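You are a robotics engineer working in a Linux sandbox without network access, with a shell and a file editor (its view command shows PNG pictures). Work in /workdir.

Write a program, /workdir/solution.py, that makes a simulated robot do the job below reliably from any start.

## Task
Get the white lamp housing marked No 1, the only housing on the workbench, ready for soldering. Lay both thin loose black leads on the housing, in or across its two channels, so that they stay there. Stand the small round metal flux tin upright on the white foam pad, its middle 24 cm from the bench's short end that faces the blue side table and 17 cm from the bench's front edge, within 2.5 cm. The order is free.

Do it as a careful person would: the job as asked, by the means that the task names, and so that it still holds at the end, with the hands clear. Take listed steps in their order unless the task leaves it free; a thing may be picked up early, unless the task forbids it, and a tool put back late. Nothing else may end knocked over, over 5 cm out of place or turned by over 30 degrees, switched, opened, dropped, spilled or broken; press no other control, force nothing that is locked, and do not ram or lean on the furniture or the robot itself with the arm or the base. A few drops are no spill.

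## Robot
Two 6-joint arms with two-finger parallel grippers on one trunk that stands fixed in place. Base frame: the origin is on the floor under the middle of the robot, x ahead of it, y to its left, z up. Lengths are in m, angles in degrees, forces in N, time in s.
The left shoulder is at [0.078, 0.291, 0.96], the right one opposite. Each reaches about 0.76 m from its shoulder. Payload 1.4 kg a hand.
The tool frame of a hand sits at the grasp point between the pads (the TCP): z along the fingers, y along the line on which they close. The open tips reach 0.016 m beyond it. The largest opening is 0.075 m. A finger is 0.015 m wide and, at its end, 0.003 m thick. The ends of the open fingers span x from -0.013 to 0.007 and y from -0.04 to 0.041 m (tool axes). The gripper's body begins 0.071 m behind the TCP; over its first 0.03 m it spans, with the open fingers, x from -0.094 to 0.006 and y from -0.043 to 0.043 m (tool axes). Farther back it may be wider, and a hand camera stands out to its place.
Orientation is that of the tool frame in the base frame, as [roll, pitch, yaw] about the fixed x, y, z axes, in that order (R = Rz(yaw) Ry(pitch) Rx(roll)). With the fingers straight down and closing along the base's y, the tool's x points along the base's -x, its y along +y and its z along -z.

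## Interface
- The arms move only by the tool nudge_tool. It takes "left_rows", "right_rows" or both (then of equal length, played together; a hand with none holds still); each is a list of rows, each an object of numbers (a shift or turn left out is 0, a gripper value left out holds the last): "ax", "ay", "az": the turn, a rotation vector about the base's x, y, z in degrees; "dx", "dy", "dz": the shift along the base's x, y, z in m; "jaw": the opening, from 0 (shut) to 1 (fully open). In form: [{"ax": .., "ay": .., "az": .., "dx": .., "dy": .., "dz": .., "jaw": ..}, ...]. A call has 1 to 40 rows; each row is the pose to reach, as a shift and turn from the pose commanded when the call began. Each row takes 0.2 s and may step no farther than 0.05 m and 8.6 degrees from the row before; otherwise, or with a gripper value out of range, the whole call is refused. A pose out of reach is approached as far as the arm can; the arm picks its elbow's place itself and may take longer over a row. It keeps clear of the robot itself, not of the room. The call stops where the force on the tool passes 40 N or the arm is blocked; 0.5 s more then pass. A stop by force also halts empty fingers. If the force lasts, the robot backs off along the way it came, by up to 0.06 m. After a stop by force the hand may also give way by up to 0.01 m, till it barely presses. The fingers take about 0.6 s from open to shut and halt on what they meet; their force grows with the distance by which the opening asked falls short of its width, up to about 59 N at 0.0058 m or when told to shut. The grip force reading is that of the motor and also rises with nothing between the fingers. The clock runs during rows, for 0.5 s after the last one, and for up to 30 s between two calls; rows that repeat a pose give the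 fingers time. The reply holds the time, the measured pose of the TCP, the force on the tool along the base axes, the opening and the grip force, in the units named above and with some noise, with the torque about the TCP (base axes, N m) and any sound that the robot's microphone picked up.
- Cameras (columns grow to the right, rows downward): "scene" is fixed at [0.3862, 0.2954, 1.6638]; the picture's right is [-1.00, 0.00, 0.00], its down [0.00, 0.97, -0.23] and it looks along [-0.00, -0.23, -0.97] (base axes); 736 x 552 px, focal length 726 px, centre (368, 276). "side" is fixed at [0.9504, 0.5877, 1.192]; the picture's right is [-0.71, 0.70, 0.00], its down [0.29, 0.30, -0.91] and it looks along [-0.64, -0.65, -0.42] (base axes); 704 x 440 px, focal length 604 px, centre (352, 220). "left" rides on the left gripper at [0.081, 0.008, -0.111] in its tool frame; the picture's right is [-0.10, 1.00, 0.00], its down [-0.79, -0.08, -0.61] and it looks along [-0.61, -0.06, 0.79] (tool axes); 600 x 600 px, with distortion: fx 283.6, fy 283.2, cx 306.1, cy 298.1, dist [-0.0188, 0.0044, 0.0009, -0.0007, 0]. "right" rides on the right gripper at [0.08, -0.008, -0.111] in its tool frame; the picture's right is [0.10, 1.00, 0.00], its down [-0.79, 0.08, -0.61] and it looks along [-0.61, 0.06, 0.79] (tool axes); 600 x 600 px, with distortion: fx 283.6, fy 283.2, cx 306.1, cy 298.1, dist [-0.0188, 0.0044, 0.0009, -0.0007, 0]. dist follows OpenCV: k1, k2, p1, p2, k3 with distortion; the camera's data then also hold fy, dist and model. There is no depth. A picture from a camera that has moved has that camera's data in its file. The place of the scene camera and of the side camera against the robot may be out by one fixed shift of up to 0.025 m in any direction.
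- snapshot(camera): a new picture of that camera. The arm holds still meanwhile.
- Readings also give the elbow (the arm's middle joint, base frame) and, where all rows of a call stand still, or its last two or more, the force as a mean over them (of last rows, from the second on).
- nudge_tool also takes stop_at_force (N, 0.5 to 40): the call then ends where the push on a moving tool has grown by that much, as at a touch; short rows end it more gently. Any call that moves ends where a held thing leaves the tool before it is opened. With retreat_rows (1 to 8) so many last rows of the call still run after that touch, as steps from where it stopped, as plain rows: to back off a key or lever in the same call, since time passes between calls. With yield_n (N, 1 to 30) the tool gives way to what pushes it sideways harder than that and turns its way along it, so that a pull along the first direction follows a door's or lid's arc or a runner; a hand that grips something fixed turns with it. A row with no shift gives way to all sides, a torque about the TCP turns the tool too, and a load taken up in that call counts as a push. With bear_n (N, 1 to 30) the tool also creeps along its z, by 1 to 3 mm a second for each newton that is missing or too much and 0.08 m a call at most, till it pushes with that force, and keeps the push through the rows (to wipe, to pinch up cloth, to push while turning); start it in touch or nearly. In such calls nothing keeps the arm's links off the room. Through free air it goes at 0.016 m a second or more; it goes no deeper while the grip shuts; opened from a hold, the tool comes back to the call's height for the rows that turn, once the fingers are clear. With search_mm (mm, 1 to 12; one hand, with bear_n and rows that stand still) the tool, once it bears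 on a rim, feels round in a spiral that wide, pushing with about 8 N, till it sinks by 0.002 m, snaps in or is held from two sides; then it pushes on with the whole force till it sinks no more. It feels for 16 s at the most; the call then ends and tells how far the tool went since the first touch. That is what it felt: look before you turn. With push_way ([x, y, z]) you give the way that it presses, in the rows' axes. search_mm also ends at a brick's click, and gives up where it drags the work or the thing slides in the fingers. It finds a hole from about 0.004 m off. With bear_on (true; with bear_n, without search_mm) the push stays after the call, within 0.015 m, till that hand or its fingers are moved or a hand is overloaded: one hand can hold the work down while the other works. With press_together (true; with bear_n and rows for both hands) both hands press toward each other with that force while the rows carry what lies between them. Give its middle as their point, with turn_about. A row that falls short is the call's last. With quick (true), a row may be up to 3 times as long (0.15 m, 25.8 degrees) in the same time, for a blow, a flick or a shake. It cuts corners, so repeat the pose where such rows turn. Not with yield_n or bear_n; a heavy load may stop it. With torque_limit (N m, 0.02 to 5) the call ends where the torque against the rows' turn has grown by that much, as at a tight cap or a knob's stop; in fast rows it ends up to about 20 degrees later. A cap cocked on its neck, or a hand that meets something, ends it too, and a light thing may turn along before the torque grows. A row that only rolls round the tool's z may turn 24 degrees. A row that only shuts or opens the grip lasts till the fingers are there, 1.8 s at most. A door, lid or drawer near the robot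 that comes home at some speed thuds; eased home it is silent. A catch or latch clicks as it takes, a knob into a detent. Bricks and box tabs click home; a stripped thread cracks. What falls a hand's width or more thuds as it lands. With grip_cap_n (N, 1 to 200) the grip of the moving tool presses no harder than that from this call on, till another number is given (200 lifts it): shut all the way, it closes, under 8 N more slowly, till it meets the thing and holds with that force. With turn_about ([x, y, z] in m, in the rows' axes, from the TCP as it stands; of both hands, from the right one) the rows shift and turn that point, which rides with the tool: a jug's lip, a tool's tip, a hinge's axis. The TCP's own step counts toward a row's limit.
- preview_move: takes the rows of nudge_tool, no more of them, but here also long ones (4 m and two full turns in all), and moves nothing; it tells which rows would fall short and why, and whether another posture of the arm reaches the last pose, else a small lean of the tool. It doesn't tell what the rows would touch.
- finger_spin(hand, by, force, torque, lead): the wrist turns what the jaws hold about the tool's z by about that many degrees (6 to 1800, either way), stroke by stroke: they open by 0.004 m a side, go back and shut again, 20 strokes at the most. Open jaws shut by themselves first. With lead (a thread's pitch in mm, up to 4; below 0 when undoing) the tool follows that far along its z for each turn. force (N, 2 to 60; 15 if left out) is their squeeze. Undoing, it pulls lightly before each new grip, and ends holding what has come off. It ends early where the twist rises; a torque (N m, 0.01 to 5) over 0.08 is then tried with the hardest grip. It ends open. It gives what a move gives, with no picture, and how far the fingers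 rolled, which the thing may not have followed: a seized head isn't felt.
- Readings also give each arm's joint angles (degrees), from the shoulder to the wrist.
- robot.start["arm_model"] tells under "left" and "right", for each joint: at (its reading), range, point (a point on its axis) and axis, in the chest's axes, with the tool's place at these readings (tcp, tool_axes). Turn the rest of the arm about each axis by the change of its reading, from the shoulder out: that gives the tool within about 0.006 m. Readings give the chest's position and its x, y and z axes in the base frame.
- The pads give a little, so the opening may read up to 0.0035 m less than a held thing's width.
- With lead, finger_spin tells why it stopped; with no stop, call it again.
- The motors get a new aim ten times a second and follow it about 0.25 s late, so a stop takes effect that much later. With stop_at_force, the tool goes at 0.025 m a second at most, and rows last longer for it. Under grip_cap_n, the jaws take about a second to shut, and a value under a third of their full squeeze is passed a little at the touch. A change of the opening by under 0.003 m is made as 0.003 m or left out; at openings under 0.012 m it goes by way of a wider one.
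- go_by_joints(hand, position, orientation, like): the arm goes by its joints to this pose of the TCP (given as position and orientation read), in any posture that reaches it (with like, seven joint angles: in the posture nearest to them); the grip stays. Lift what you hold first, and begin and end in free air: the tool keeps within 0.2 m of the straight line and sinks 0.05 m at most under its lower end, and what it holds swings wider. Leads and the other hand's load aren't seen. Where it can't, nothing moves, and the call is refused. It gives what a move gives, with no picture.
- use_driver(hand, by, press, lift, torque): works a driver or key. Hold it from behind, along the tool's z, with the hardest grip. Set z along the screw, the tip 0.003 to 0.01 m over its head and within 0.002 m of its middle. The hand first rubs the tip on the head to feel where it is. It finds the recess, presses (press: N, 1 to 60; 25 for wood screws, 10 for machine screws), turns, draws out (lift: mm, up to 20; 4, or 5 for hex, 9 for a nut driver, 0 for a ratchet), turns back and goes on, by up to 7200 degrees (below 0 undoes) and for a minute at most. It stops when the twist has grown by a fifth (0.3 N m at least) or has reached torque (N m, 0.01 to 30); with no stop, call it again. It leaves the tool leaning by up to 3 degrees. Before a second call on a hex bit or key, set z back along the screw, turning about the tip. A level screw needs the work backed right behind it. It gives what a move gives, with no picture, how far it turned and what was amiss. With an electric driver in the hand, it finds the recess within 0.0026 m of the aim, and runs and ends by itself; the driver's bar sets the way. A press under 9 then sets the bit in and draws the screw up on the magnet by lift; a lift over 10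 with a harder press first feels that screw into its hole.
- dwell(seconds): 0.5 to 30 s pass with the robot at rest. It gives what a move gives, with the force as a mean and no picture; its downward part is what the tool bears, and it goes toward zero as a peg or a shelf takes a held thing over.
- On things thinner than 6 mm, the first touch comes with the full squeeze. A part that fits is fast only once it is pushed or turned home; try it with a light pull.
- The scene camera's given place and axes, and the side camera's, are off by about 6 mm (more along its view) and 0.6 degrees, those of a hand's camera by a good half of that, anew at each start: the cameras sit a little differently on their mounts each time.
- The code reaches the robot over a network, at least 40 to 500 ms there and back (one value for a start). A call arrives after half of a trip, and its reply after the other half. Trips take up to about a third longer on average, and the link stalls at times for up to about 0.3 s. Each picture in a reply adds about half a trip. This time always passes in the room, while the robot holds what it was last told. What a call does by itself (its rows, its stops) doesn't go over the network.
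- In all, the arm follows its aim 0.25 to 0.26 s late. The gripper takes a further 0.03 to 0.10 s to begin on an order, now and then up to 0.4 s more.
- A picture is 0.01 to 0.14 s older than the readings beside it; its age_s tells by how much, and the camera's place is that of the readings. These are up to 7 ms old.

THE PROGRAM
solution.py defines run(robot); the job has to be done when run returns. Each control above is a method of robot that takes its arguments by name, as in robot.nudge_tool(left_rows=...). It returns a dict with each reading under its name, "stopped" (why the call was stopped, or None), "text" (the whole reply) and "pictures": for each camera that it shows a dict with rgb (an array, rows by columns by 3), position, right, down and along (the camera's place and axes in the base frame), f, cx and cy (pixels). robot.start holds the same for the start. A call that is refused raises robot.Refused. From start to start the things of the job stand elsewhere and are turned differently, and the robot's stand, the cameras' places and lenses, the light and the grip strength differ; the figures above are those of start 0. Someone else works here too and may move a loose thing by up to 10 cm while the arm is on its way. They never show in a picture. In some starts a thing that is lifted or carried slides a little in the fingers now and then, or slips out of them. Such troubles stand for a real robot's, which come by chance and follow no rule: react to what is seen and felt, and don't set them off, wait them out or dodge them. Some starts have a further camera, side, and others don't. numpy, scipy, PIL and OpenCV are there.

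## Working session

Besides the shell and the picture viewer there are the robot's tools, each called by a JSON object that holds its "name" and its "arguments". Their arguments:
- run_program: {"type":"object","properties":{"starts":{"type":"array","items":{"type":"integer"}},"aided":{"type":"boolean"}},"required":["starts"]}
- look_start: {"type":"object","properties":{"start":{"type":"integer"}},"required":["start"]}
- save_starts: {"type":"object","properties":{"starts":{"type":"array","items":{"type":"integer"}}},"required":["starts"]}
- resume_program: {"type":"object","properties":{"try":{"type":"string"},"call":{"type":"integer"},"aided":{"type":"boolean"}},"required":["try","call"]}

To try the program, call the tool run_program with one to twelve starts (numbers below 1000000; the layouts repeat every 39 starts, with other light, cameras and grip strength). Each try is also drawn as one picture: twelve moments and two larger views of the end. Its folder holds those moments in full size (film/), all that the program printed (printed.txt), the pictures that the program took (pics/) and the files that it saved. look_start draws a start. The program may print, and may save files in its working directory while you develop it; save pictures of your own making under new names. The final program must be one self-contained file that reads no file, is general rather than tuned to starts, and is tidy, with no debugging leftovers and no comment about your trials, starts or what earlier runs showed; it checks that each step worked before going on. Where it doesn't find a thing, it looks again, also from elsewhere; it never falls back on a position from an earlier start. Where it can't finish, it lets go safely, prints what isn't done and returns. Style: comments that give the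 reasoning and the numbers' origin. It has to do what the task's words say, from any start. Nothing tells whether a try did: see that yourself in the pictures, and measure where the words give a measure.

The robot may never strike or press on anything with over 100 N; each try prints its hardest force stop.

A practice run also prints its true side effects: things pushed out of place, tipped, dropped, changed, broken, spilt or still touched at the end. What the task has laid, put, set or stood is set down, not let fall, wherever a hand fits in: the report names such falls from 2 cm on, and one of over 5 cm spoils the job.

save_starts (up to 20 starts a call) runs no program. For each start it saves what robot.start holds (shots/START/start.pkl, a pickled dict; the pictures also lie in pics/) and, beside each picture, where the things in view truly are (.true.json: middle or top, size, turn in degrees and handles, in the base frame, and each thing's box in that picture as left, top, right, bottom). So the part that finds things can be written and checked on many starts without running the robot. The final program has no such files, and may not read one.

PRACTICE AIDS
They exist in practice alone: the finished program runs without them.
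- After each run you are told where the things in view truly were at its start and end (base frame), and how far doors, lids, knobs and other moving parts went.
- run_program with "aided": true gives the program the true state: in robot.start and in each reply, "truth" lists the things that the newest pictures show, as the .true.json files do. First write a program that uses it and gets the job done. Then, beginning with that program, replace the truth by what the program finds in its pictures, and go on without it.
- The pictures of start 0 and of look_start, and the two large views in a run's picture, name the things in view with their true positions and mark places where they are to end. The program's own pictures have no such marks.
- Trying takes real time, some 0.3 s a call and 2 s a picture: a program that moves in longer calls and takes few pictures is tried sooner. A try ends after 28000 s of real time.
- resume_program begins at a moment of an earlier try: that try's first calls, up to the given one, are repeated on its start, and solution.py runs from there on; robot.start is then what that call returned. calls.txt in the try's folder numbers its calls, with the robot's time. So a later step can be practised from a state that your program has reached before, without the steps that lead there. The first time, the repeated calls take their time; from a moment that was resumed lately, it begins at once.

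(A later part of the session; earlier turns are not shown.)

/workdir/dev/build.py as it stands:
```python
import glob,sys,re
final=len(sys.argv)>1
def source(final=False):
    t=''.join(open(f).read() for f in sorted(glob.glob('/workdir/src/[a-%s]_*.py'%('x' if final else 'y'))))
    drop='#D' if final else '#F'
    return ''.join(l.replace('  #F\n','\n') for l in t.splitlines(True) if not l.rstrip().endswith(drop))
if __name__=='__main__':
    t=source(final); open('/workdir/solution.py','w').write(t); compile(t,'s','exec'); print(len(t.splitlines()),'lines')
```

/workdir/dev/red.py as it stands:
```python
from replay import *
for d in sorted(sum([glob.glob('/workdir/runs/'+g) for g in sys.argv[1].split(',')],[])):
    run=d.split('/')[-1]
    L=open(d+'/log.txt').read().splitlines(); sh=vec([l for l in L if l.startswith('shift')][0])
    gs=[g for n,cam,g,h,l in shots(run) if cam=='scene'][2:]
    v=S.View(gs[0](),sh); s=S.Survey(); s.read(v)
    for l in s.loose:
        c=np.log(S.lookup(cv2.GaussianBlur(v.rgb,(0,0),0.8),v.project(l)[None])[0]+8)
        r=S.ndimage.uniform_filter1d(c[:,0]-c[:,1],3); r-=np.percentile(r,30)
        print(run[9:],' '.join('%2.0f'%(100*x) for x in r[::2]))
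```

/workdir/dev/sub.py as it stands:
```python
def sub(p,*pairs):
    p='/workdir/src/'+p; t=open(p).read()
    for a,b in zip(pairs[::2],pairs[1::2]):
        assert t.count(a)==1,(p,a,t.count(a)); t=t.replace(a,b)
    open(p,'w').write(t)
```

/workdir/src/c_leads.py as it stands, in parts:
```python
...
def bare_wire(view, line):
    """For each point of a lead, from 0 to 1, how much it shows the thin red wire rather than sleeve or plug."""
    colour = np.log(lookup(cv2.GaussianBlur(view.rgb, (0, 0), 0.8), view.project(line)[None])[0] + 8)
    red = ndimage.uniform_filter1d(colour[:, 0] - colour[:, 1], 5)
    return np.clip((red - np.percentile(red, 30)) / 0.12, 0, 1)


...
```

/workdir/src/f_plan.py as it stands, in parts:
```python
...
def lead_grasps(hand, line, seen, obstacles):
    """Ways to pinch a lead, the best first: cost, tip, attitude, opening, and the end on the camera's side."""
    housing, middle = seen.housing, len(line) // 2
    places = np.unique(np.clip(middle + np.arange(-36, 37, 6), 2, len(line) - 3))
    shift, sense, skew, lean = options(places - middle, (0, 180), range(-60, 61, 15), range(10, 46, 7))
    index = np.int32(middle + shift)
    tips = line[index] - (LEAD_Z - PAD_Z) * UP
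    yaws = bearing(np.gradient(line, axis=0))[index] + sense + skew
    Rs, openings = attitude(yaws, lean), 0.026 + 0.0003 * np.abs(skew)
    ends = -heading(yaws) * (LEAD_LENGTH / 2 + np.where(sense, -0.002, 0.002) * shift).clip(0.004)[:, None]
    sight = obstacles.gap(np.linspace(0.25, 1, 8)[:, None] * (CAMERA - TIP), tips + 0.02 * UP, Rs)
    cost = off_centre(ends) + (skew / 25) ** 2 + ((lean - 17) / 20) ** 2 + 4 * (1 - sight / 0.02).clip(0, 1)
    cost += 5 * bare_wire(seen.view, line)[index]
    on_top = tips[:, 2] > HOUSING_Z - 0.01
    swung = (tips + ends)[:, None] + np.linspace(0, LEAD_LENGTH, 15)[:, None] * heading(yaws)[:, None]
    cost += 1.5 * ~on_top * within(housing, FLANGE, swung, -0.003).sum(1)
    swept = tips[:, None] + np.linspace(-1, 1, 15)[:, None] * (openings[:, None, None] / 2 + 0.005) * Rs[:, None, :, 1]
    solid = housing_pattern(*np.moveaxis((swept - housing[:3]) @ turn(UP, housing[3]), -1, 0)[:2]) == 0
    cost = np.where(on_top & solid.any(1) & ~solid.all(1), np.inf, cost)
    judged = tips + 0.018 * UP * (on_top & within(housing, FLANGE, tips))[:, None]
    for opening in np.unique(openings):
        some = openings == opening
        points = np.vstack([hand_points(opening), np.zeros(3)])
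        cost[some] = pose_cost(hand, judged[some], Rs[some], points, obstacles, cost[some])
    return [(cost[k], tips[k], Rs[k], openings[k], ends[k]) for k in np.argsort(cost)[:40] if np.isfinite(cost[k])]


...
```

View /workdir/view/a.png

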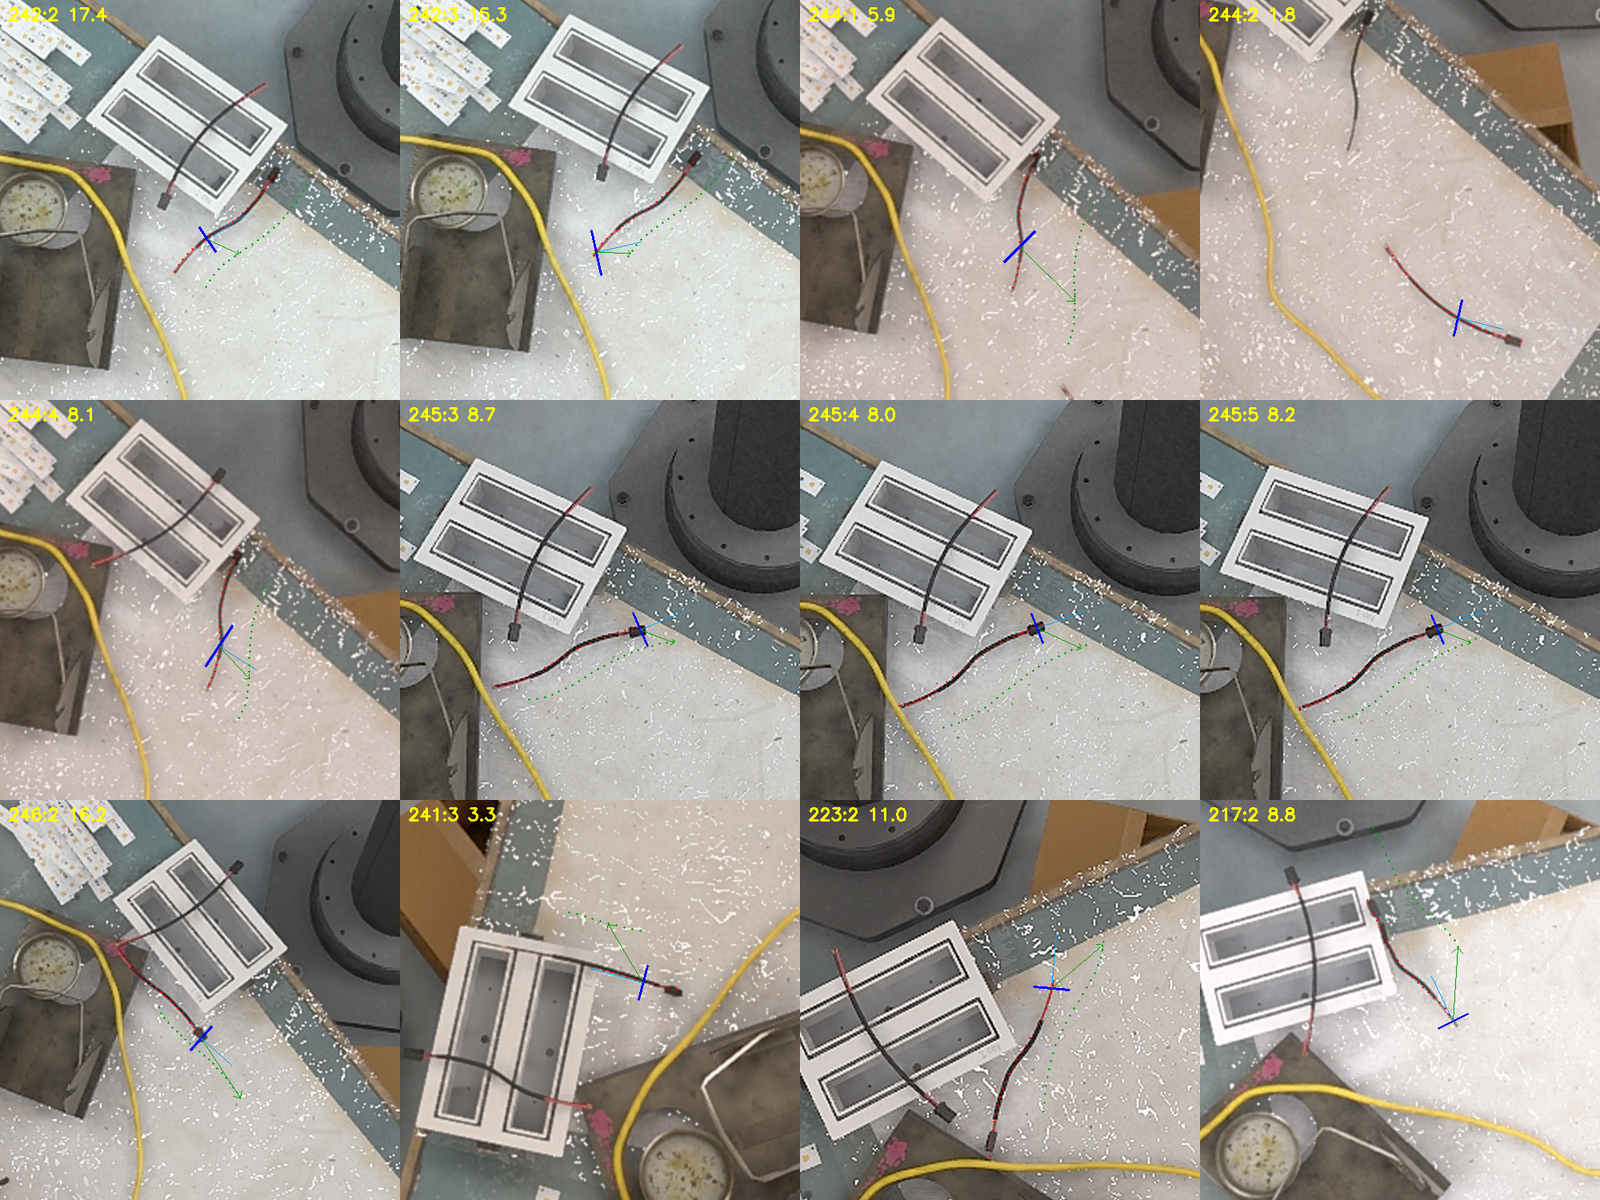

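```bash
cd /workdir/dev; sed -i 's/c\[:,0\]-c\[:,1\],3/c[:,0],5/' red.py; python3 red.py '024_start24[1-6],023_start22[67]'
```

```text
226 17 14 12 31 56 60 36 14  6  4 -6 -6 -5 -5 -1  3  1 -1  1  2  2 -1  1 -2 -1 -3 -1 18 44 67 71 73 75 78 78 84
226 93 86 79 80 78 74 68 46 24  9 13 19 21 12  0 -8 -10 -4  1  5  4 -2 -6 -12 -18 -22 -5 26 53 44 18 -1 14 31
227 17  8  7 24 49 43 24  0 -2  5  6  8  8  6  4  2  1  0 -3 -6 -4 -6 -6 -6 -4 -2 -0 18 38 51 51 56 54 55 55 68
227 68 68 65 65 56 52 45 28 11 12 14 11  5  2  0 -3 -6 -5 -2  2  3  3  2 -2 -4 -4  8 30 42 20 -3 -7 -7
241 60 57 53 54 52 50 50 37 19  5  2  2 -1 -4 -1  1  2 -2 -1 -1 -1 -0  1  7 10  6  3 13 16 27 40 43  7 -28 -43 -24
241  7 -18 -39 -9 25 37 12 -1 -1 -1 -8 -5  0  5  7  7  4 -5 -8  4 31 36 23 12  6 18 37 50 50 52 51 49
242 10 18 36 50 50 50 44 27  6 -4 -10 -6 -1  0 -3 -1  5  6  2 -1  0  7  8  8 10  9  5  0  7 23 41 31  3 -22 -17 -9
242 52 55 55 48 44 40 27 12  7 10 12 10 12 14 12  8  4  2  0 -2 -2 -3 -5 -6 -5  0 24 38 16 -13 -29 -23
243 -19 -28 -33 -8 19 31 17  3 -0  2  0 -2 -1  1  4  3  4  6 -0 -1  3  9 10  7 -1 -4  1 12 28 37 36 31 36 38 40
243 28 28 30 36 36 23  4 -3  4 11 16 12  5  1  4 10 13 12  6  3 -1  1 -0 -4 -5  6 17 -2 -44 -75 -55
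244 39 42 46 46 38 36 41 32 16  4  1  1 -1 -0  2  3  0  0 -0 -0  4  4 -1 -0 -1 -1  1  3  9 24 36 26 -0 -25 -25 -19
244 -37 -50 -53 -22 11 15  2 -8 -4 -1 -2  1  1  3  2 -2 -1  4  7  1  4  6  8  8  7 18 33 43 44 42 42 44
245 43 23  7 30 56 49 19 -4 -5  5 14 17 20 17  9  4  1 -1 -2 -1 -0 -0 -1 -3 -4 -4 -7 10 38 60 59 61 62 64 67 78
245 75 77 78 75 68 58 42 26 20 37 47 51 44 32 16  2 -5 -6 -5 -0  2 -0 -4 -4 -8 -2 29 52 40 12 -9  8 25
246 48 50 48 48 47 51 49 37 26 13  9  4  5  1 -4 -6 -6 -1  3  1  0 -1  1 -1  6  4 -0 -3 -3 15 35 40 15 -12 -24  5
246 43 41 40 41 44 43 26  7  0  6 18 25 18  5  0  4 17 26 24 11 -1 -7 -9 -11 -12 -10  5 22  6 -29 -53 -42
```

```bash
cd /workdir/dev; cat > tmp_e.py <<'EOF'
from sub import sub
sub('c_leads.py','colour[:, 0] - colour[:, 1], 5)','1.4 * colour[:, 0] - colour[:, 1], 5)',
'(red - np.percentile(red, 30)) / 0.12, 0, 1)','(red - np.percentile(red, 30) - 0.05) / 0.2, 0, 1)')
sub('f_plan.py','''    housing, middle = seen.housing, len(line) // 2
    places = np.unique(np.clip(middle + np.arange(-36, 37, 6), 2, len(line) - 3))
''','''    housing, middle, bare = seen.housing, len(line) // 2, bare_wire(seen.view, line)
    plug = min((2, len(line) - 3), key=lambda k: bare[k])
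    places = np.union1d(np.clip(middle + np.arange(-24, 25, 6), 4, len(line) - 5), plug)
''','cost += 5 * bare_wire(seen.view, line)[index]','cost += 5 * bare[index]')
EOF
python3 tmp_e.py; rm tmp_e.py; python3 replan.py 024_start242:2,3 024_start244:1,4 024_start245:3 024_start246:2 024_start241:3 022_start223:2 022_start217:2 '023_start23[0-7]:0,1'; cd ..; python3 dev/build.py; grep -n "FORCED" -A8 runs/024_start241/log.txt | grep "#" | cut -c1-60
```

```text
024_start242 2 1+1 [0] left cost 19.0 (-17, 24) end 94 op 26 way [(30, 300, 2.5)] 2s
024_start242 3 1+1 [0] left cost 18.7 (-21, 31) end 118 op 30 way [(60, 345, 1.2)] 2s
024_start244 1 0+2 [0, 0] left cost 1.8 (-67, 38) end 70 op 30 way [] 2s
024_start244 4 1+1 [0] left cost 9.4 (-80, 38) end 46 op 44 way [(40, 345, 0.8)] 2s
024_start245 3 1+1 [0] left cost 7.1 (-36, 38) end 10 op 30 way [(30, 315, 1.8)] 2s
024_start246 2 1+1 [10] left cost 16.1 (-79, 45) end 12 op 30 way [(70, 345, 1.6)] 3s
024_start241 3 1+1 [0] left cost 3.1 (-1, 17) end 70 op 26 way [(50, 315, 2.2)] 2s
022_start223 2 1+1 [0] left cost 13.2 (-45, 45) end 22 op 26 way [(50, 330, 1.6)] 2s
022_start217 2 1+1 [0] left cost 13.5 (-85, 45) end 46 op 44 way [(50, 330, 1.4)] 2s
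023_start230 0 0+2 [0, 0] left cost 1.4 (-29, 38) end 70 op 26 way [(50, 0, 0.7)] 2s
023_start230 1 1+1 [0] left cost 2.0 (-30, 38) end 58 op 26 way [(50, 0, 0.7)] 2s
023_start231 0 0+2 [0, 0] left cost 1.4 (-32, 31) end 58 op 26 way [] 3s
023_start231 1 1+1 [0] left cost 2.4 (2, 38) end 70 op 26 way [] 3s
023_start232 0 0+2 [0, 0] left cost 0.3 (-3, 17) end 70 op 26 way [] 2s
023_start232 1 1+1 [0] left cost 0.9 (6, 24) end 70 op 26 way [] 4s
023_start233 0 0+2 [0, 0] left cost 1.3 (-29, 31) end 58 op 26 way [] 3s
023_start233 1 1+1 [0] left cost 3.3 (21, 38) end 58 op 35 way [(20, 0, 0.2)] 1s
023_start234 0 0+2 [0, 0] left cost 0.4 (19, 24) end 70 op 26 way [] 2s
023_start234 1 1+1 [0] left cost 0.4 (19, 24) end 70 op 26 way [] 1s
023_start235 0 0+2 [0, 0] left cost 0.3 (13, 17) end 70 op 26 way [] 2s
023_start235 1 1+1 [0] left cost 1.2 (-5, 31) end 58 op 26 way [(80, 0, 1.8)] 1s
023_start236 0 0+2 [0, 0] left cost 1.3 (1, 31) end 58 op 26 way [] 3s
023_start236 1 1+1 [0] left cost 3.2 (9, 38) end 58 op 35 way [] 1s
023_start237 0 0+2 [0, 0] left cost 0.3 (-16, 17) end 70 op 26 way [] 2s
023_start237 1 1+1 [0] left cost 0.2 (-16, 24) end 70 op 26 way [] 1s
1382 lines
69-      #26 t46 l [0.4173 0.0262 0.8512] aim [0. 0. -0.004]
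71-      #27 t46 l [0.4179 0.0262 0.8521] aim [-0.001 -0. -0
72-      #28 t47 l [0.4179 0.0262 0.8521] aim [-0.001 -0. -0
73-      #29 t48 l [0.4196 0.0252 0.8996] aim [-0.001 -0. 0.
76-      #30 t53 l [0.221 0.5379 1.0012] aim [-0.004 -0.001 
189-      #71 t117 l [0.4166 0.0465 0.8513] aim [-0.002 -0. 
191-      #72 t118 l [0.4167 0.0466 0.8516] aim [-0. -0. -0.
192-      #73 t119 l [0.4168 0.0466 0.8517] aim [-0. -0. -0.
193-      #74 t120 l [0.4183 0.0464 0.8985] aim [-0. -0.001 
196-      #75 t125 l [0.2203 0.5371 0.9962] aim [-0.003 -0. 
```

```bash
cd /workdir; python3 dev/build.py; echo "D.drops={'lead':[(0.3,0.8),(0,0),(0.3,0.8)]}" >> solution.py; cat > dev/plans.sh <<'EOF'
#!/bin/bash
# one line per try: lead plans, draw-outs, held ends, setbacks
for d in /workdir/runs/$1_*; do echo ${d##*/} $(grep -h "lead plan\|SETBACK\|held end\|way out" $d/log.txt | awk '/lead plan/{printf "| %.1f %s%s ", $3,$(NF-2),$(NF-1)} /SETBACK/{printf "<%s %s %s> ", $3,$4,$5} /held end/{printf "e%.0f/%.0f ",1000*$3,1000*$6} /way out/{printf "W "}'); done
EOF
chmod +x dev/plans.sh
```

```text
1382 lines
```

{"name": "run_program", "arguments": {"starts": [241,242,244,245,217,222,223,224]}}

```text
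start 241: the program ran to its end; ended at 195 s after 120 calls; force stops 0; side effects: none; picture: runs/026_start241/film.png
truly, at the start (base frame, m): connector lead middle [0.512, 0.132, 0.767], turned 40.0 degrees; lamp housing middle [0.394, 0.0, 0.786], turned -88.0 degrees; connector lead middle [0.581, 0.244, 0.766], turned -155.0 degrees; flux tin middle [0.532, -0.059, 0.783], turned -70.0 degrees; white foam pad top [0.51, 0.26, 0.762], turned -90.0 degrees; led strip middle [0.393, -0.18, 0.761], turned -90.0 degrees; led strip middle [0.437, -0.167, 0.766], turned -90.0 degrees; led strip middle [0.428, -0.172, 0.762], turned -91.0 degrees; led strip middle [0.442, -0.146, 0.761], turned 87.0 degrees; led strip middle [0.402, -0.21, 0.763], turned 94.0 degrees; led strip middle [0.428, -0.198, 0.766], turned -90.0 degrees; led strip middle [0.411, -0.211, 0.764], turned -88.0 degrees; led strip middle [0.453, -0.172, 0.763], turned 89.0 degrees; led strip middle [0.466, -0.169, 0.761], turned -90.0 degrees; led strip middle [0.468, -0.181, 0.765], turned 106.0 degrees; led strip middle [0.476, -0.166, 0.763], turned -92.0 degrees
truly, at the end (base frame, m): connector lead middle [0.374, -0.014, 0.807], turned 38.0 degrees; lamp housing middle [0.393, -0.005, 0.786], turned -86.0 degrees; connector lead middle [0.386, 0.008, 0.811], turned -171.0 degrees; flux tin middle [0.512, 0.212, 0.773], turned -84.0 degrees; white foam pad top [0.51, 0.26, 0.762], turned -90.0 degrees; board offcut middle [0.399, -0.401, 0.761], turned 173.0 degrees; board offcut middle [0.431, -0.437, 0.761], turned -124.0 degrees; board offcut middle [0.422, -0.419, 0.761], turned -96.0 degrees; led strip panel middle [0.486, -0.536, 0.761], turned -95.0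 degrees; tip thermometer middle [0.455, -0.695, 0.775], turned -90.0 degrees; insulation scrap middle [0.442, -0.388, 0.761], turned -122.0 degrees; insulation scrap middle [0.395, -0.33, 0.761], turned -178.0 degrees; insulation scrap middle [0.416, -0.317, 0.761], turned -170.0 degrees; board offcut middle [0.423, -0.323, 0.761], turned -176.0 degrees; wire stripper handle middle [0.447, -0.339, 0.765], turned to -0.0 degrees (shut 38.0, open 0.0); insulation scrap middle [0.432, -0.312, 0.761], turned -83.0 degrees
truly, parts that move: wire stripper handle turns from 38 (shut) to 0 (open) degrees: -0 at the start, -0 to -0 on the way, -0 at the end; housing carton front flap turns from 0 (shut) to 130 (open) degrees: -0 at the start, -0 to -0 on the way, -0 at the end
Setback: forced drop lead 0.39
Setback: forced drop lead 0.32
Done: both leads lie on the housing and the tin stands at its place.

start 242: the program ran to its end; ended at 281 s after 172 calls; force stops 0; side effects: none; picture: runs/026_start242/film.png
truly, at the start (base frame, m): connector lead middle [0.557, 0.067, 0.767], turned 16.0 degrees; lamp housing middle [0.494, -0.05, 0.786], turned -88.0 degrees; connector lead middle [0.549, 0.152, 0.764], turned -173.0 degrees; flux tin middle [0.632, -0.109, 0.783], turned -70.0 degrees; white foam pad top [0.61, 0.21, 0.762], turned -90.0 degrees; led strip middle [0.493, -0.23, 0.761], turned -90.0 degrees; led strip middle [0.528, -0.222, 0.762], turned -91.0 degrees; led strip middle [0.502, -0.26, 0.763], turned 94.0 degrees; led strip middle [0.542, -0.196, 0.761], turned 87.0 degrees; led strip middle [0.537, -0.217, 0.766], turned -90.0 degrees; led strip middle [0.511, -0.261, 0.764], turned -88.0 degrees; led strip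 middle [0.528, -0.248, 0.766], turned -90.0 degrees; led strip middle [0.553, -0.221, 0.763], turned 89.0 degrees; led strip middle [0.566, -0.219, 0.761], turned -90.0 degrees; led strip middle [0.568, -0.231, 0.765], turned 106.0 degrees; led strip middle [0.576, -0.216, 0.763], turned -92.0 degrees
truly, at the end (base frame, m): connector lead middle [0.486, -0.078, 0.814], turned -169.0 degrees; lamp housing middle [0.494, -0.049, 0.786], turned -88.0 degrees; connector lead middle [0.492, -0.025, 0.81], turned -178.0 degrees; flux tin middle [0.612, 0.161, 0.773], turned -92.0 degrees; white foam pad top [0.61, 0.21, 0.762], turned -90.0 degrees; board offcut middle [0.499, -0.451, 0.761], turned 173.0 degrees; board offcut middle [0.522, -0.469, 0.761], turned -96.0 degrees; board offcut middle [0.531, -0.487, 0.761], turned -124.0 degrees; board offcut middle [0.523, -0.373, 0.761], turned -176.0 degrees; insulation scrap middle [0.509, -0.338, 0.761], turned -107.0 degrees; wire stripper handle middle [0.547, -0.389, 0.765], turned to -0.0 degrees (shut 38.0, open 0.0); led strip panel middle [0.586, -0.586, 0.761], turned -95.0 degrees
truly, parts that move: wire stripper handle turns from 38 (shut) to 0 (open) degrees: -0 at the start, -0 to -0 on the way, -0 at the end; housing carton front flap turns from 0 (shut) to 130 (open) degrees: -0 at the start, -0 to -0 on the way, -0 at the end
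Setback: forced drop lead 0.74
Setback: it isn't clear where the lead is held
Setback: forced drop lead 0.41
Done: both leads lie on the housing and the tin stands at its place.

start 244: the program ran to its end; ended at 289 s after 147 calls; force stops 0; side effects: none; picture: runs/026_start244/film.png
truly, at the start (base frame, m): connector lead middle [0.525, 0.118, 0.767], turned 91.0 degrees; lamp housing middle [0.494, -0.1, 0.786], turned -88.0 degrees; connector lead middle [0.604, 0.199, 0.764], turned -80.0 degrees; flux tin middle [0.632, -0.159, 0.783], turned -70.0 degrees; white foam pad top [0.61, 0.16, 0.762], turned -90.0 degrees; led strip middle [0.493, -0.28, 0.761], turned -90.0 degrees; led strip middle [0.528, -0.272, 0.762], turned -91.0 degrees; led strip middle [0.542, -0.246, 0.761], turned 87.0 degrees; led strip middle [0.537, -0.267, 0.766], turned -90.0 degrees; led strip middle [0.502, -0.31, 0.763], turned 94.0 degrees; led strip middle [0.511, -0.311, 0.764], turned -88.0 degrees; led strip middle [0.528, -0.298, 0.766], turned -90.0 degrees; led strip middle [0.552, -0.272, 0.763], turned 89.0 degrees; led strip middle [0.566, -0.269, 0.761], turned -90.0 degrees; led strip middle [0.568, -0.281, 0.765], turned 106.0 degrees; led strip middle [0.576, -0.266, 0.763], turned -92.0 degrees
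truly, at the end (base frame, m): connector lead middle [0.483, -0.072, 0.809], turned 22.0 degrees; lamp housing middle [0.495, -0.1, 0.786], turned -88.0 degrees; connector lead middle [0.495, -0.136, 0.811], turned -18.0 degrees; flux tin middle [0.612, 0.112, 0.773], turned -96.0 degrees; white foam pad top [0.61, 0.16, 0.762], turned -90.0 degrees; board offcut middle [0.499, -0.501, 0.761], turned 173.0 degrees; board offcut middle [0.522, -0.519, 0.761], turned -96.0 degrees; board offcut middle [0.531, -0.537, 0.761], turned -124.0 degrees; board offcut middle [0.523, -0.423, 0.761], turned -176.0 degrees; wire stripper handle middle [0.547, -0.439, 0.765], turned to -0.0 degrees (shut 38.0, open 0.0); insulation scrap middle [0.528, -0.396, 0.761], turned -70.0 degrees; led strip middle [0.502, -0.31, 0.763], turned 94.0 degrees
truly, parts that move: wire stripper handle turns from 38 (shut) to 0 (open) degrees: -0 at the start, -0 to -0 on the way, -0 at the end; soldering iron switch turns from -11 (shut) to 11 (open) degrees: 11 at the start, 11 to 11 on the way, 11 at the end; housing carton front flap turns from 0 (shut) to 130 (open) degrees: -0 at the start, -0 to -0 on the way, -0 at the end
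Setback: forced drop lead 0.37
Setback: forced drop lead 0.48
Done: both leads lie on the housing and the tin stands at its place.

start 245: the program ran to its end; ended at 255 s after 148 calls; force stops 0; side effects: none; picture: runs/026_start245/film.png
truly, at the start (base frame, m): connector lead middle [0.524, 0.074, 0.767], turned -150.0 degrees; lamp housing middle [0.444, -0.05, 0.786], turned -88.0 degrees; connector lead middle [0.506, 0.225, 0.764], turned 74.0 degrees; flux tin middle [0.582, -0.109, 0.783], turned -70.0 degrees; white foam pad top [0.56, 0.21, 0.762], turned -90.0 degrees; soldering iron plug middle [0.459, 0.2, 0.665], turned -90.0 degrees; led strip middle [0.443, -0.23, 0.761], turned -90.0 degrees; led strip middle [0.452, -0.26, 0.763], turned 94.0 degrees; led strip middle [0.478, -0.222, 0.762], turned -91.0 degrees; led strip middle [0.487, -0.217, 0.766], turned -90.0 degrees; led strip middle [0.492, -0.196, 0.761], turned 87.0 degrees; led strip middle [0.461, -0.261, 0.764], turned -88.0 degrees; led strip middle [0.478, -0.248, 0.766], turned -90.0 degrees; led strip middle [0.503, -0.222, 0.763], turned 89.0 degrees; led strip middle [0.516, -0.219, 0.761], turned -90.0 degrees; led strip middle [0.518, -0.231, 0.765], turned 106.0 degrees
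truly, at the end (base frame, m): connector lead middle [0.434, -0.023, 0.812], turned -150.0 degrees; lamp housing middle [0.444, -0.05, 0.786], turned -88.0 degrees; connector lead middle [0.437, -0.082, 0.81], turned 175.0 degrees; flux tin middle [0.561, 0.163, 0.773], turned -79.0 degrees; white foam pad top [0.56, 0.21, 0.762], turned -90.0 degrees; board offcut middle [0.449, -0.451, 0.761], turned 173.0 degrees; board offcut middle [0.472, -0.469, 0.761], turned -96.0 degrees; board offcut middle [0.481, -0.487, 0.761], turned -124.0 degrees; insulation scrap middle [0.492, -0.438, 0.761], turned -122.0 degrees; board offcut middle [0.473, -0.373, 0.761], turned -176.0 degrees; wire stripper handle middle [0.497, -0.389, 0.765], turned to -0.0 degrees (shut 38.0, open 0.0); insulation scrap middle [0.459, -0.338, 0.761], turned -107.0 degrees; led strip panel middle [0.536, -0.586, 0.761], turned -95.0 degrees; insulation scrap middle [0.474, -0.353, 0.761], turned -92.0 degrees; insulation scrap middle [0.478, -0.346, 0.761], turned -70.0 degrees; tip thermometer middle [0.505, -0.745, 0.775], turned -90.0 degrees
truly, parts that move: wire stripper handle turns from 38 (shut) to 0 (open) degrees: -0 at the start, -0 to -0 on the way, -0 at the end; housing carton front flap turns from 0 (shut) to 130 (open) degrees: -0 at the start, -0 to -0 on the way, -0 at the end
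Setback: forced drop lead 0.37
Setback: the lead is held too near its end
Setback: forced drop lead 0.34
Done: both leads lie on the housing and the tin stands at its place.

start 217: the program ran to its end; ended at 238 s after 145 calls; force stops 0; side effects: none; picture: runs/026_start217/film.png
truly, at the start (base frame, m): connector lead middle [0.58, 0.117, 0.767], turned 42.0 degrees; lamp housing middle [0.494, -0.05, 0.786], turned -88.0 degrees; connector lead middle [0.546, 0.265, 0.764], turned -49.0 degrees; flux tin middle [0.632, -0.109, 0.783], turned -70.0 degrees; white foam pad top [0.61, 0.21, 0.762], turned -90.0 degrees; led strip middle [0.493, -0.23, 0.761], turned -90.0 degrees; led strip middle [0.502, -0.26, 0.763], turned 94.0 degrees; led strip middle [0.528, -0.222, 0.762], turned -91.0 degrees; led strip middle [0.511, -0.261, 0.764], turned -88.0 degrees; led strip middle [0.537, -0.217, 0.766], turned -90.0 degrees; led strip middle [0.542, -0.196, 0.761], turned 87.0 degrees; led strip middle [0.528, -0.248, 0.766], turned -90.0 degrees; soldering iron plug middle [0.509, 0.2, 0.665], turned -90.0 degrees; led strip middle [0.553, -0.222, 0.763], turned 89.0 degrees; soldering iron switch middle [0.509, 0.1, 0.669], turned to 11.0 degrees (shut -11.0, open 11.0); led strip middle [0.566, -0.219, 0.761], turned -90.0 degrees
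truly, at the end (base frame, m): connector lead middle [0.492, -0.039, 0.81], turned 38.0 degrees; lamp housing middle [0.497, -0.052, 0.786], turned -87.0 degrees; connector lead middle [0.5, -0.071, 0.81], turned 8.0 degrees; flux tin middle [0.612, 0.158, 0.773], turned -94.0 degrees; white foam pad top [0.61, 0.21, 0.762], turned -90.0 degrees; board offcut middle [0.499, -0.451, 0.761], turned 173.0 degrees; board offcut middle [0.522, -0.469, 0.761], turned -96.0 degrees; board offcut middle [0.531, -0.487, 0.761], turned -124.0 degrees; board offcut middle [0.523, -0.373, 0.761], turned -176.0 degrees; wire stripper handle middle [0.547, -0.389, 0.765], turned to -0.0 degrees (shut 38.0, open 0.0); led strip panel middle [0.586, -0.586, 0.761], turned -95.0 degrees; insulation scrap middle [0.528, -0.346, 0.761], turned -70.0 degrees
truly, parts that move: soldering iron switch turns from -11 (shut) to 11 (open) degrees: 11 at the start, 11 to 11 on the way, 11 at the end; wire stripper handle turns from 38 (shut) to 0 (open) degrees: -0 at the start, -0 to -0 on the way, -0 at the end
Setback: forced drop lead 0.49
Setback: forced drop lead 0.65
Done: both leads lie on the housing and the tin stands at its place.

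start 222: the program ran to its end; ended at 242 s after 153 calls; force stops 0; side effects: none; picture: runs/026_start222/film.png
truly, at the start (base frame, m): connector lead middle [0.498, 0.187, 0.767], turned -150.0 degrees; lamp housing middle [0.444, -0.05, 0.786], turned -88.0 degrees; connector lead middle [0.531, 0.094, 0.764], turned -161.0 degrees; flux tin middle [0.582, -0.109, 0.783], turned -70.0 degrees; white foam pad top [0.56, 0.21, 0.762], turned -90.0 degrees; led strip middle [0.443, -0.23, 0.761], turned -90.0 degrees; led strip middle [0.478, -0.222, 0.762], turned -91.0 degrees; led strip middle [0.487, -0.217, 0.766], turned -90.0 degrees; led strip middle [0.452, -0.26, 0.763], turned 94.0 degrees; led strip middle [0.492, -0.196, 0.761], turned 87.0 degrees; led strip middle [0.461, -0.261, 0.764], turned -88.0 degrees; led strip middle [0.478, -0.248, 0.766], turned -90.0 degrees; led strip middle [0.503, -0.222, 0.763], turned 89.0 degrees; led strip middle [0.516, -0.219, 0.761], turned -90.0 degrees; led strip middle [0.518, -0.231, 0.765], turned 106.0 degrees; led strip middle [0.526, -0.216, 0.763], turned -92.0 degrees
truly, at the end (base frame, m): connector lead middle [0.434, -0.079, 0.814], turned -171.0 degrees; lamp housing middle [0.444, -0.05, 0.786], turned -88.0 degrees; connector lead middle [0.439, -0.022, 0.81], turned -172.0 degrees; flux tin middle [0.567, 0.155, 0.773], turned -73.0 degrees; white foam pad top [0.56, 0.21, 0.762], turned -90.0 degrees; board offcut middle [0.449, -0.451, 0.761], turned 173.0 degrees; board offcut middle [0.472, -0.469, 0.761], turned -96.0 degrees; board offcut middle [0.481, -0.487, 0.761], turned -124.0 degrees; board offcut middle [0.473, -0.373, 0.761], turned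 -176.0 degrees; wire stripper handle middle [0.497, -0.389, 0.765], turned to -0.0 degrees (shut 38.0, open 0.0); insulation scrap middle [0.459, -0.338, 0.761], turned -107.0 degrees; insulation scrap middle [0.474, -0.353, 0.761], turned -92.0 degrees; insulation scrap middle [0.482, -0.362, 0.761], turned -83.0 degrees; insulation scrap middle [0.478, -0.346, 0.761], turned -70.0 degrees; led strip panel middle [0.536, -0.586, 0.761], turned -95.0 degrees; insulation scrap middle [0.508, -0.354, 0.761], turned -39.0 degrees
truly, parts that move: wire stripper handle turns from 38 (shut) to 0 (open) degrees: -0 at the start, -0 to -0 on the way, -0 at the end; housing carton front flap turns from 0 (shut) to 130 (open) degrees: -0 at the start, -0 to -0 on the way, -0 at the end
Setback: forced drop lead 0.34
Setback: forced drop lead 0.67
Setback: the lead is held too near its end
Done: both leads lie on the housing and the tin stands at its place.

start 223: the program ran to its end; ended at 251 s after 148 calls; force stops 0; side effects: none; picture: runs/026_start223/film.png
truly, at the start (base frame, m): connector lead middle [0.504, 0.106, 0.767], turned 156.0 degrees; lamp housing middle [0.444, -0.05, 0.786], turned -88.0 degrees; connector lead middle [0.635, 0.182, 0.766], turned -130.0 degrees; flux tin middle [0.582, -0.109, 0.783], turned -70.0 degrees; white foam pad top [0.56, 0.21, 0.762], turned -90.0 degrees; led strip middle [0.443, -0.23, 0.761], turned -90.0 degrees; led strip middle [0.478, -0.222, 0.762], turned -91.0 degrees; led strip middle [0.492, -0.196, 0.761], turned 87.0 degrees; led strip middle [0.487, -0.217, 0.766], turned -90.0 degrees; led strip middle [0.452, -0.26, 0.763], turned 94.0 degrees; led strip middle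 [0.461, -0.261, 0.764], turned -88.0 degrees; led strip middle [0.478, -0.248, 0.766], turned -90.0 degrees; led strip middle [0.503, -0.222, 0.763], turned 89.0 degrees; led strip middle [0.516, -0.219, 0.761], turned -90.0 degrees; led strip middle [0.518, -0.231, 0.765], turned 106.0 degrees; led strip middle [0.526, -0.216, 0.763], turned -92.0 degrees
truly, at the end (base frame, m): connector lead middle [0.442, -0.067, 0.813], turned -140.0 degrees; lamp housing middle [0.444, -0.05, 0.786], turned -88.0 degrees; connector lead middle [0.443, -0.021, 0.811], turned -171.0 degrees; flux tin middle [0.556, 0.162, 0.773], turned -73.0 degrees; white foam pad top [0.56, 0.21, 0.762], turned -90.0 degrees; board offcut middle [0.449, -0.451, 0.761], turned 173.0 degrees; board offcut middle [0.472, -0.469, 0.761], turned -96.0 degrees; board offcut middle [0.481, -0.487, 0.761], turned -124.0 degrees; board offcut middle [0.473, -0.373, 0.761], turned -176.0 degrees; wire stripper handle middle [0.497, -0.389, 0.765], turned to -0.0 degrees (shut 38.0, open 0.0); insulation scrap middle [0.459, -0.338, 0.761], turned -107.0 degrees; led strip panel middle [0.536, -0.586, 0.761], turned -95.0 degrees; tip thermometer middle [0.505, -0.745, 0.775], turned -90.0 degrees; led strip middle [0.452, -0.26, 0.763], turned 94.0 degrees; led strip middle [0.461, -0.261, 0.764], turned -88.0 degrees; wire stripper middle [0.562, -0.388, 0.764], turned -88.0 degrees
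truly, parts that move: wire stripper handle turns from 38 (shut) to 0 (open) degrees: -0 at the start, -0 to -0 on the way, -0 at the end; soldering iron switch turns from -11 (shut) to 11 (open) degrees: 11 at the start, 11 to 11 on the way, 11 at the end; housing carton front flap turns from 0 (shut) to 130 (open) degrees: -0 at the start, -0 to -0 on the way, -0 at the end
Setback: forced drop lead 0.59
Setback: forced drop lead 0.67
Setback: the lead is held too near its end
Done: both leads lie on the housing and the tin stands at its place.

start 224: the program ran to its end; ended at 330 s after 135 calls; force stops 0; side effects: pigtail was dropped, not set down; connector lead was let fall 8 cm into its place; picture: runs/026_start224/film.png
truly, at the start (base frame, m): connector lead middle [0.513, 0.117, 0.767], turned -168.0 degrees; lamp housing middle [0.444, 0.0, 0.786], turned -88.0 degrees; connector lead middle [0.505, 0.179, 0.764], turned -163.0 degrees; flux tin middle [0.582, -0.059, 0.783], turned -70.0 degrees; white foam pad top [0.56, 0.26, 0.762], turned -90.0 degrees; led strip middle [0.443, -0.18, 0.761], turned -90.0 degrees; led strip middle [0.452, -0.21, 0.763], turned 94.0 degrees; led strip middle [0.478, -0.172, 0.762], turned -91.0 degrees; led strip middle [0.487, -0.167, 0.766], turned -90.0 degrees; led strip middle [0.461, -0.211, 0.764], turned -88.0 degrees; led strip middle [0.492, -0.146, 0.761], turned 87.0 degrees; led strip middle [0.478, -0.198, 0.766], turned -90.0 degrees; led strip middle [0.503, -0.172, 0.763], turned 89.0 degrees; led strip middle [0.516, -0.169, 0.761], turned -90.0 degrees; led strip middle [0.518, -0.181, 0.765], turned 106.0 degrees; led strip middle [0.526, -0.166, 0.763],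 turned -92.0 degrees
truly, at the end (base frame, m): connector lead middle [0.518, -0.03, 0.77], turned -50.0 degrees; lamp housing middle [0.444, 0.0, 0.786], turned -88.0 degrees; connector lead middle [0.436, -0.008, 0.81], turned -167.0 degrees; flux tin middle [0.559, 0.206, 0.773], turned -78.0 degrees; white foam pad top [0.56, 0.26, 0.762], turned -90.0 degrees; board offcut middle [0.449, -0.401, 0.761], turned 173.0 degrees; board offcut middle [0.472, -0.419, 0.761], turned -96.0 degrees; board offcut middle [0.481, -0.437, 0.761], turned -124.0 degrees; tip thermometer middle [0.505, -0.695, 0.775], turned -90.0 degrees; led strip panel middle [0.536, -0.536, 0.761], turned -95.0 degrees; board offcut middle [0.473, -0.323, 0.761], turned -176.0 degrees; wire stripper handle middle [0.497, -0.339, 0.765], turned to -0.0 degrees (shut 38.0, open 0.0); insulation scrap middle [0.482, -0.312, 0.761], turned -83.0 degrees; insulation scrap middle [0.474, -0.303, 0.761], turned -92.0 degrees; insulation scrap middle [0.459, -0.288, 0.761], turned -107.0 degrees; insulation scrap middle [0.478, -0.296, 0.761], turned -70.0 degrees
truly, parts that move: wire stripper handle turns from 38 (shut) to 0 (open) degrees: -0 at the start, -0 to -0 on the way, -0 at the end; soldering iron switch turns from -11 (shut) to 11 (open) degrees: 11 at the start, 11 to 11 on the way, 11 at the end; housing carton front flap turns from 0 (shut) to 130 (open) degrees: -0 at the start, -0 to -0 on the way, -0 at the end
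Setback: forced drop lead 0.62
Setback: the lead isn't where it was
Setback: the fingers didn't close on a lead
Setback: the lead isn't where it was
Setback: the lead isn't where it was
Setback: the lead isn't where it was
Setback: the lead isn't where it was
Setback: the lead isn't where it was
Not done: 1 of the 2 leads are seen on the housing
```

```bash
cd /workdir; ls; wc -l src/*; cat dev/build.py
```

```text
dev
pics
runs
shots
solution.py
src
src_v1
src_v2
src_v3
src_v4
src_v5
start0
view
  123 src/a_base.py
  112 src/b_see.py
  136 src/c_leads.py
  114 src/d_tin.py
  238 src/e_arm.py
  182 src/f_plan.py
  431 src/g_job.py
   48 src/y_debug.py
 1384 total
import glob,sys,re
final=len(sys.argv)>1
def source(final=False):
    t=''.join(open(f).read() for f in sorted(glob.glob('/workdir/src/[a-%s]_*.py'%('x' if final else 'y'))))
    drop='#D' if final else '#F'
    return ''.join(l.replace('  #F\n','\n') for l in t.splitlines(True) if not l.rstrip().endswith(drop))
if __name__=='__main__':
    t=source(final); open('/workdir/solution.py','w').write(t); compile(t,'s','exec'); print(len(t.splitlines()),'lines')
```

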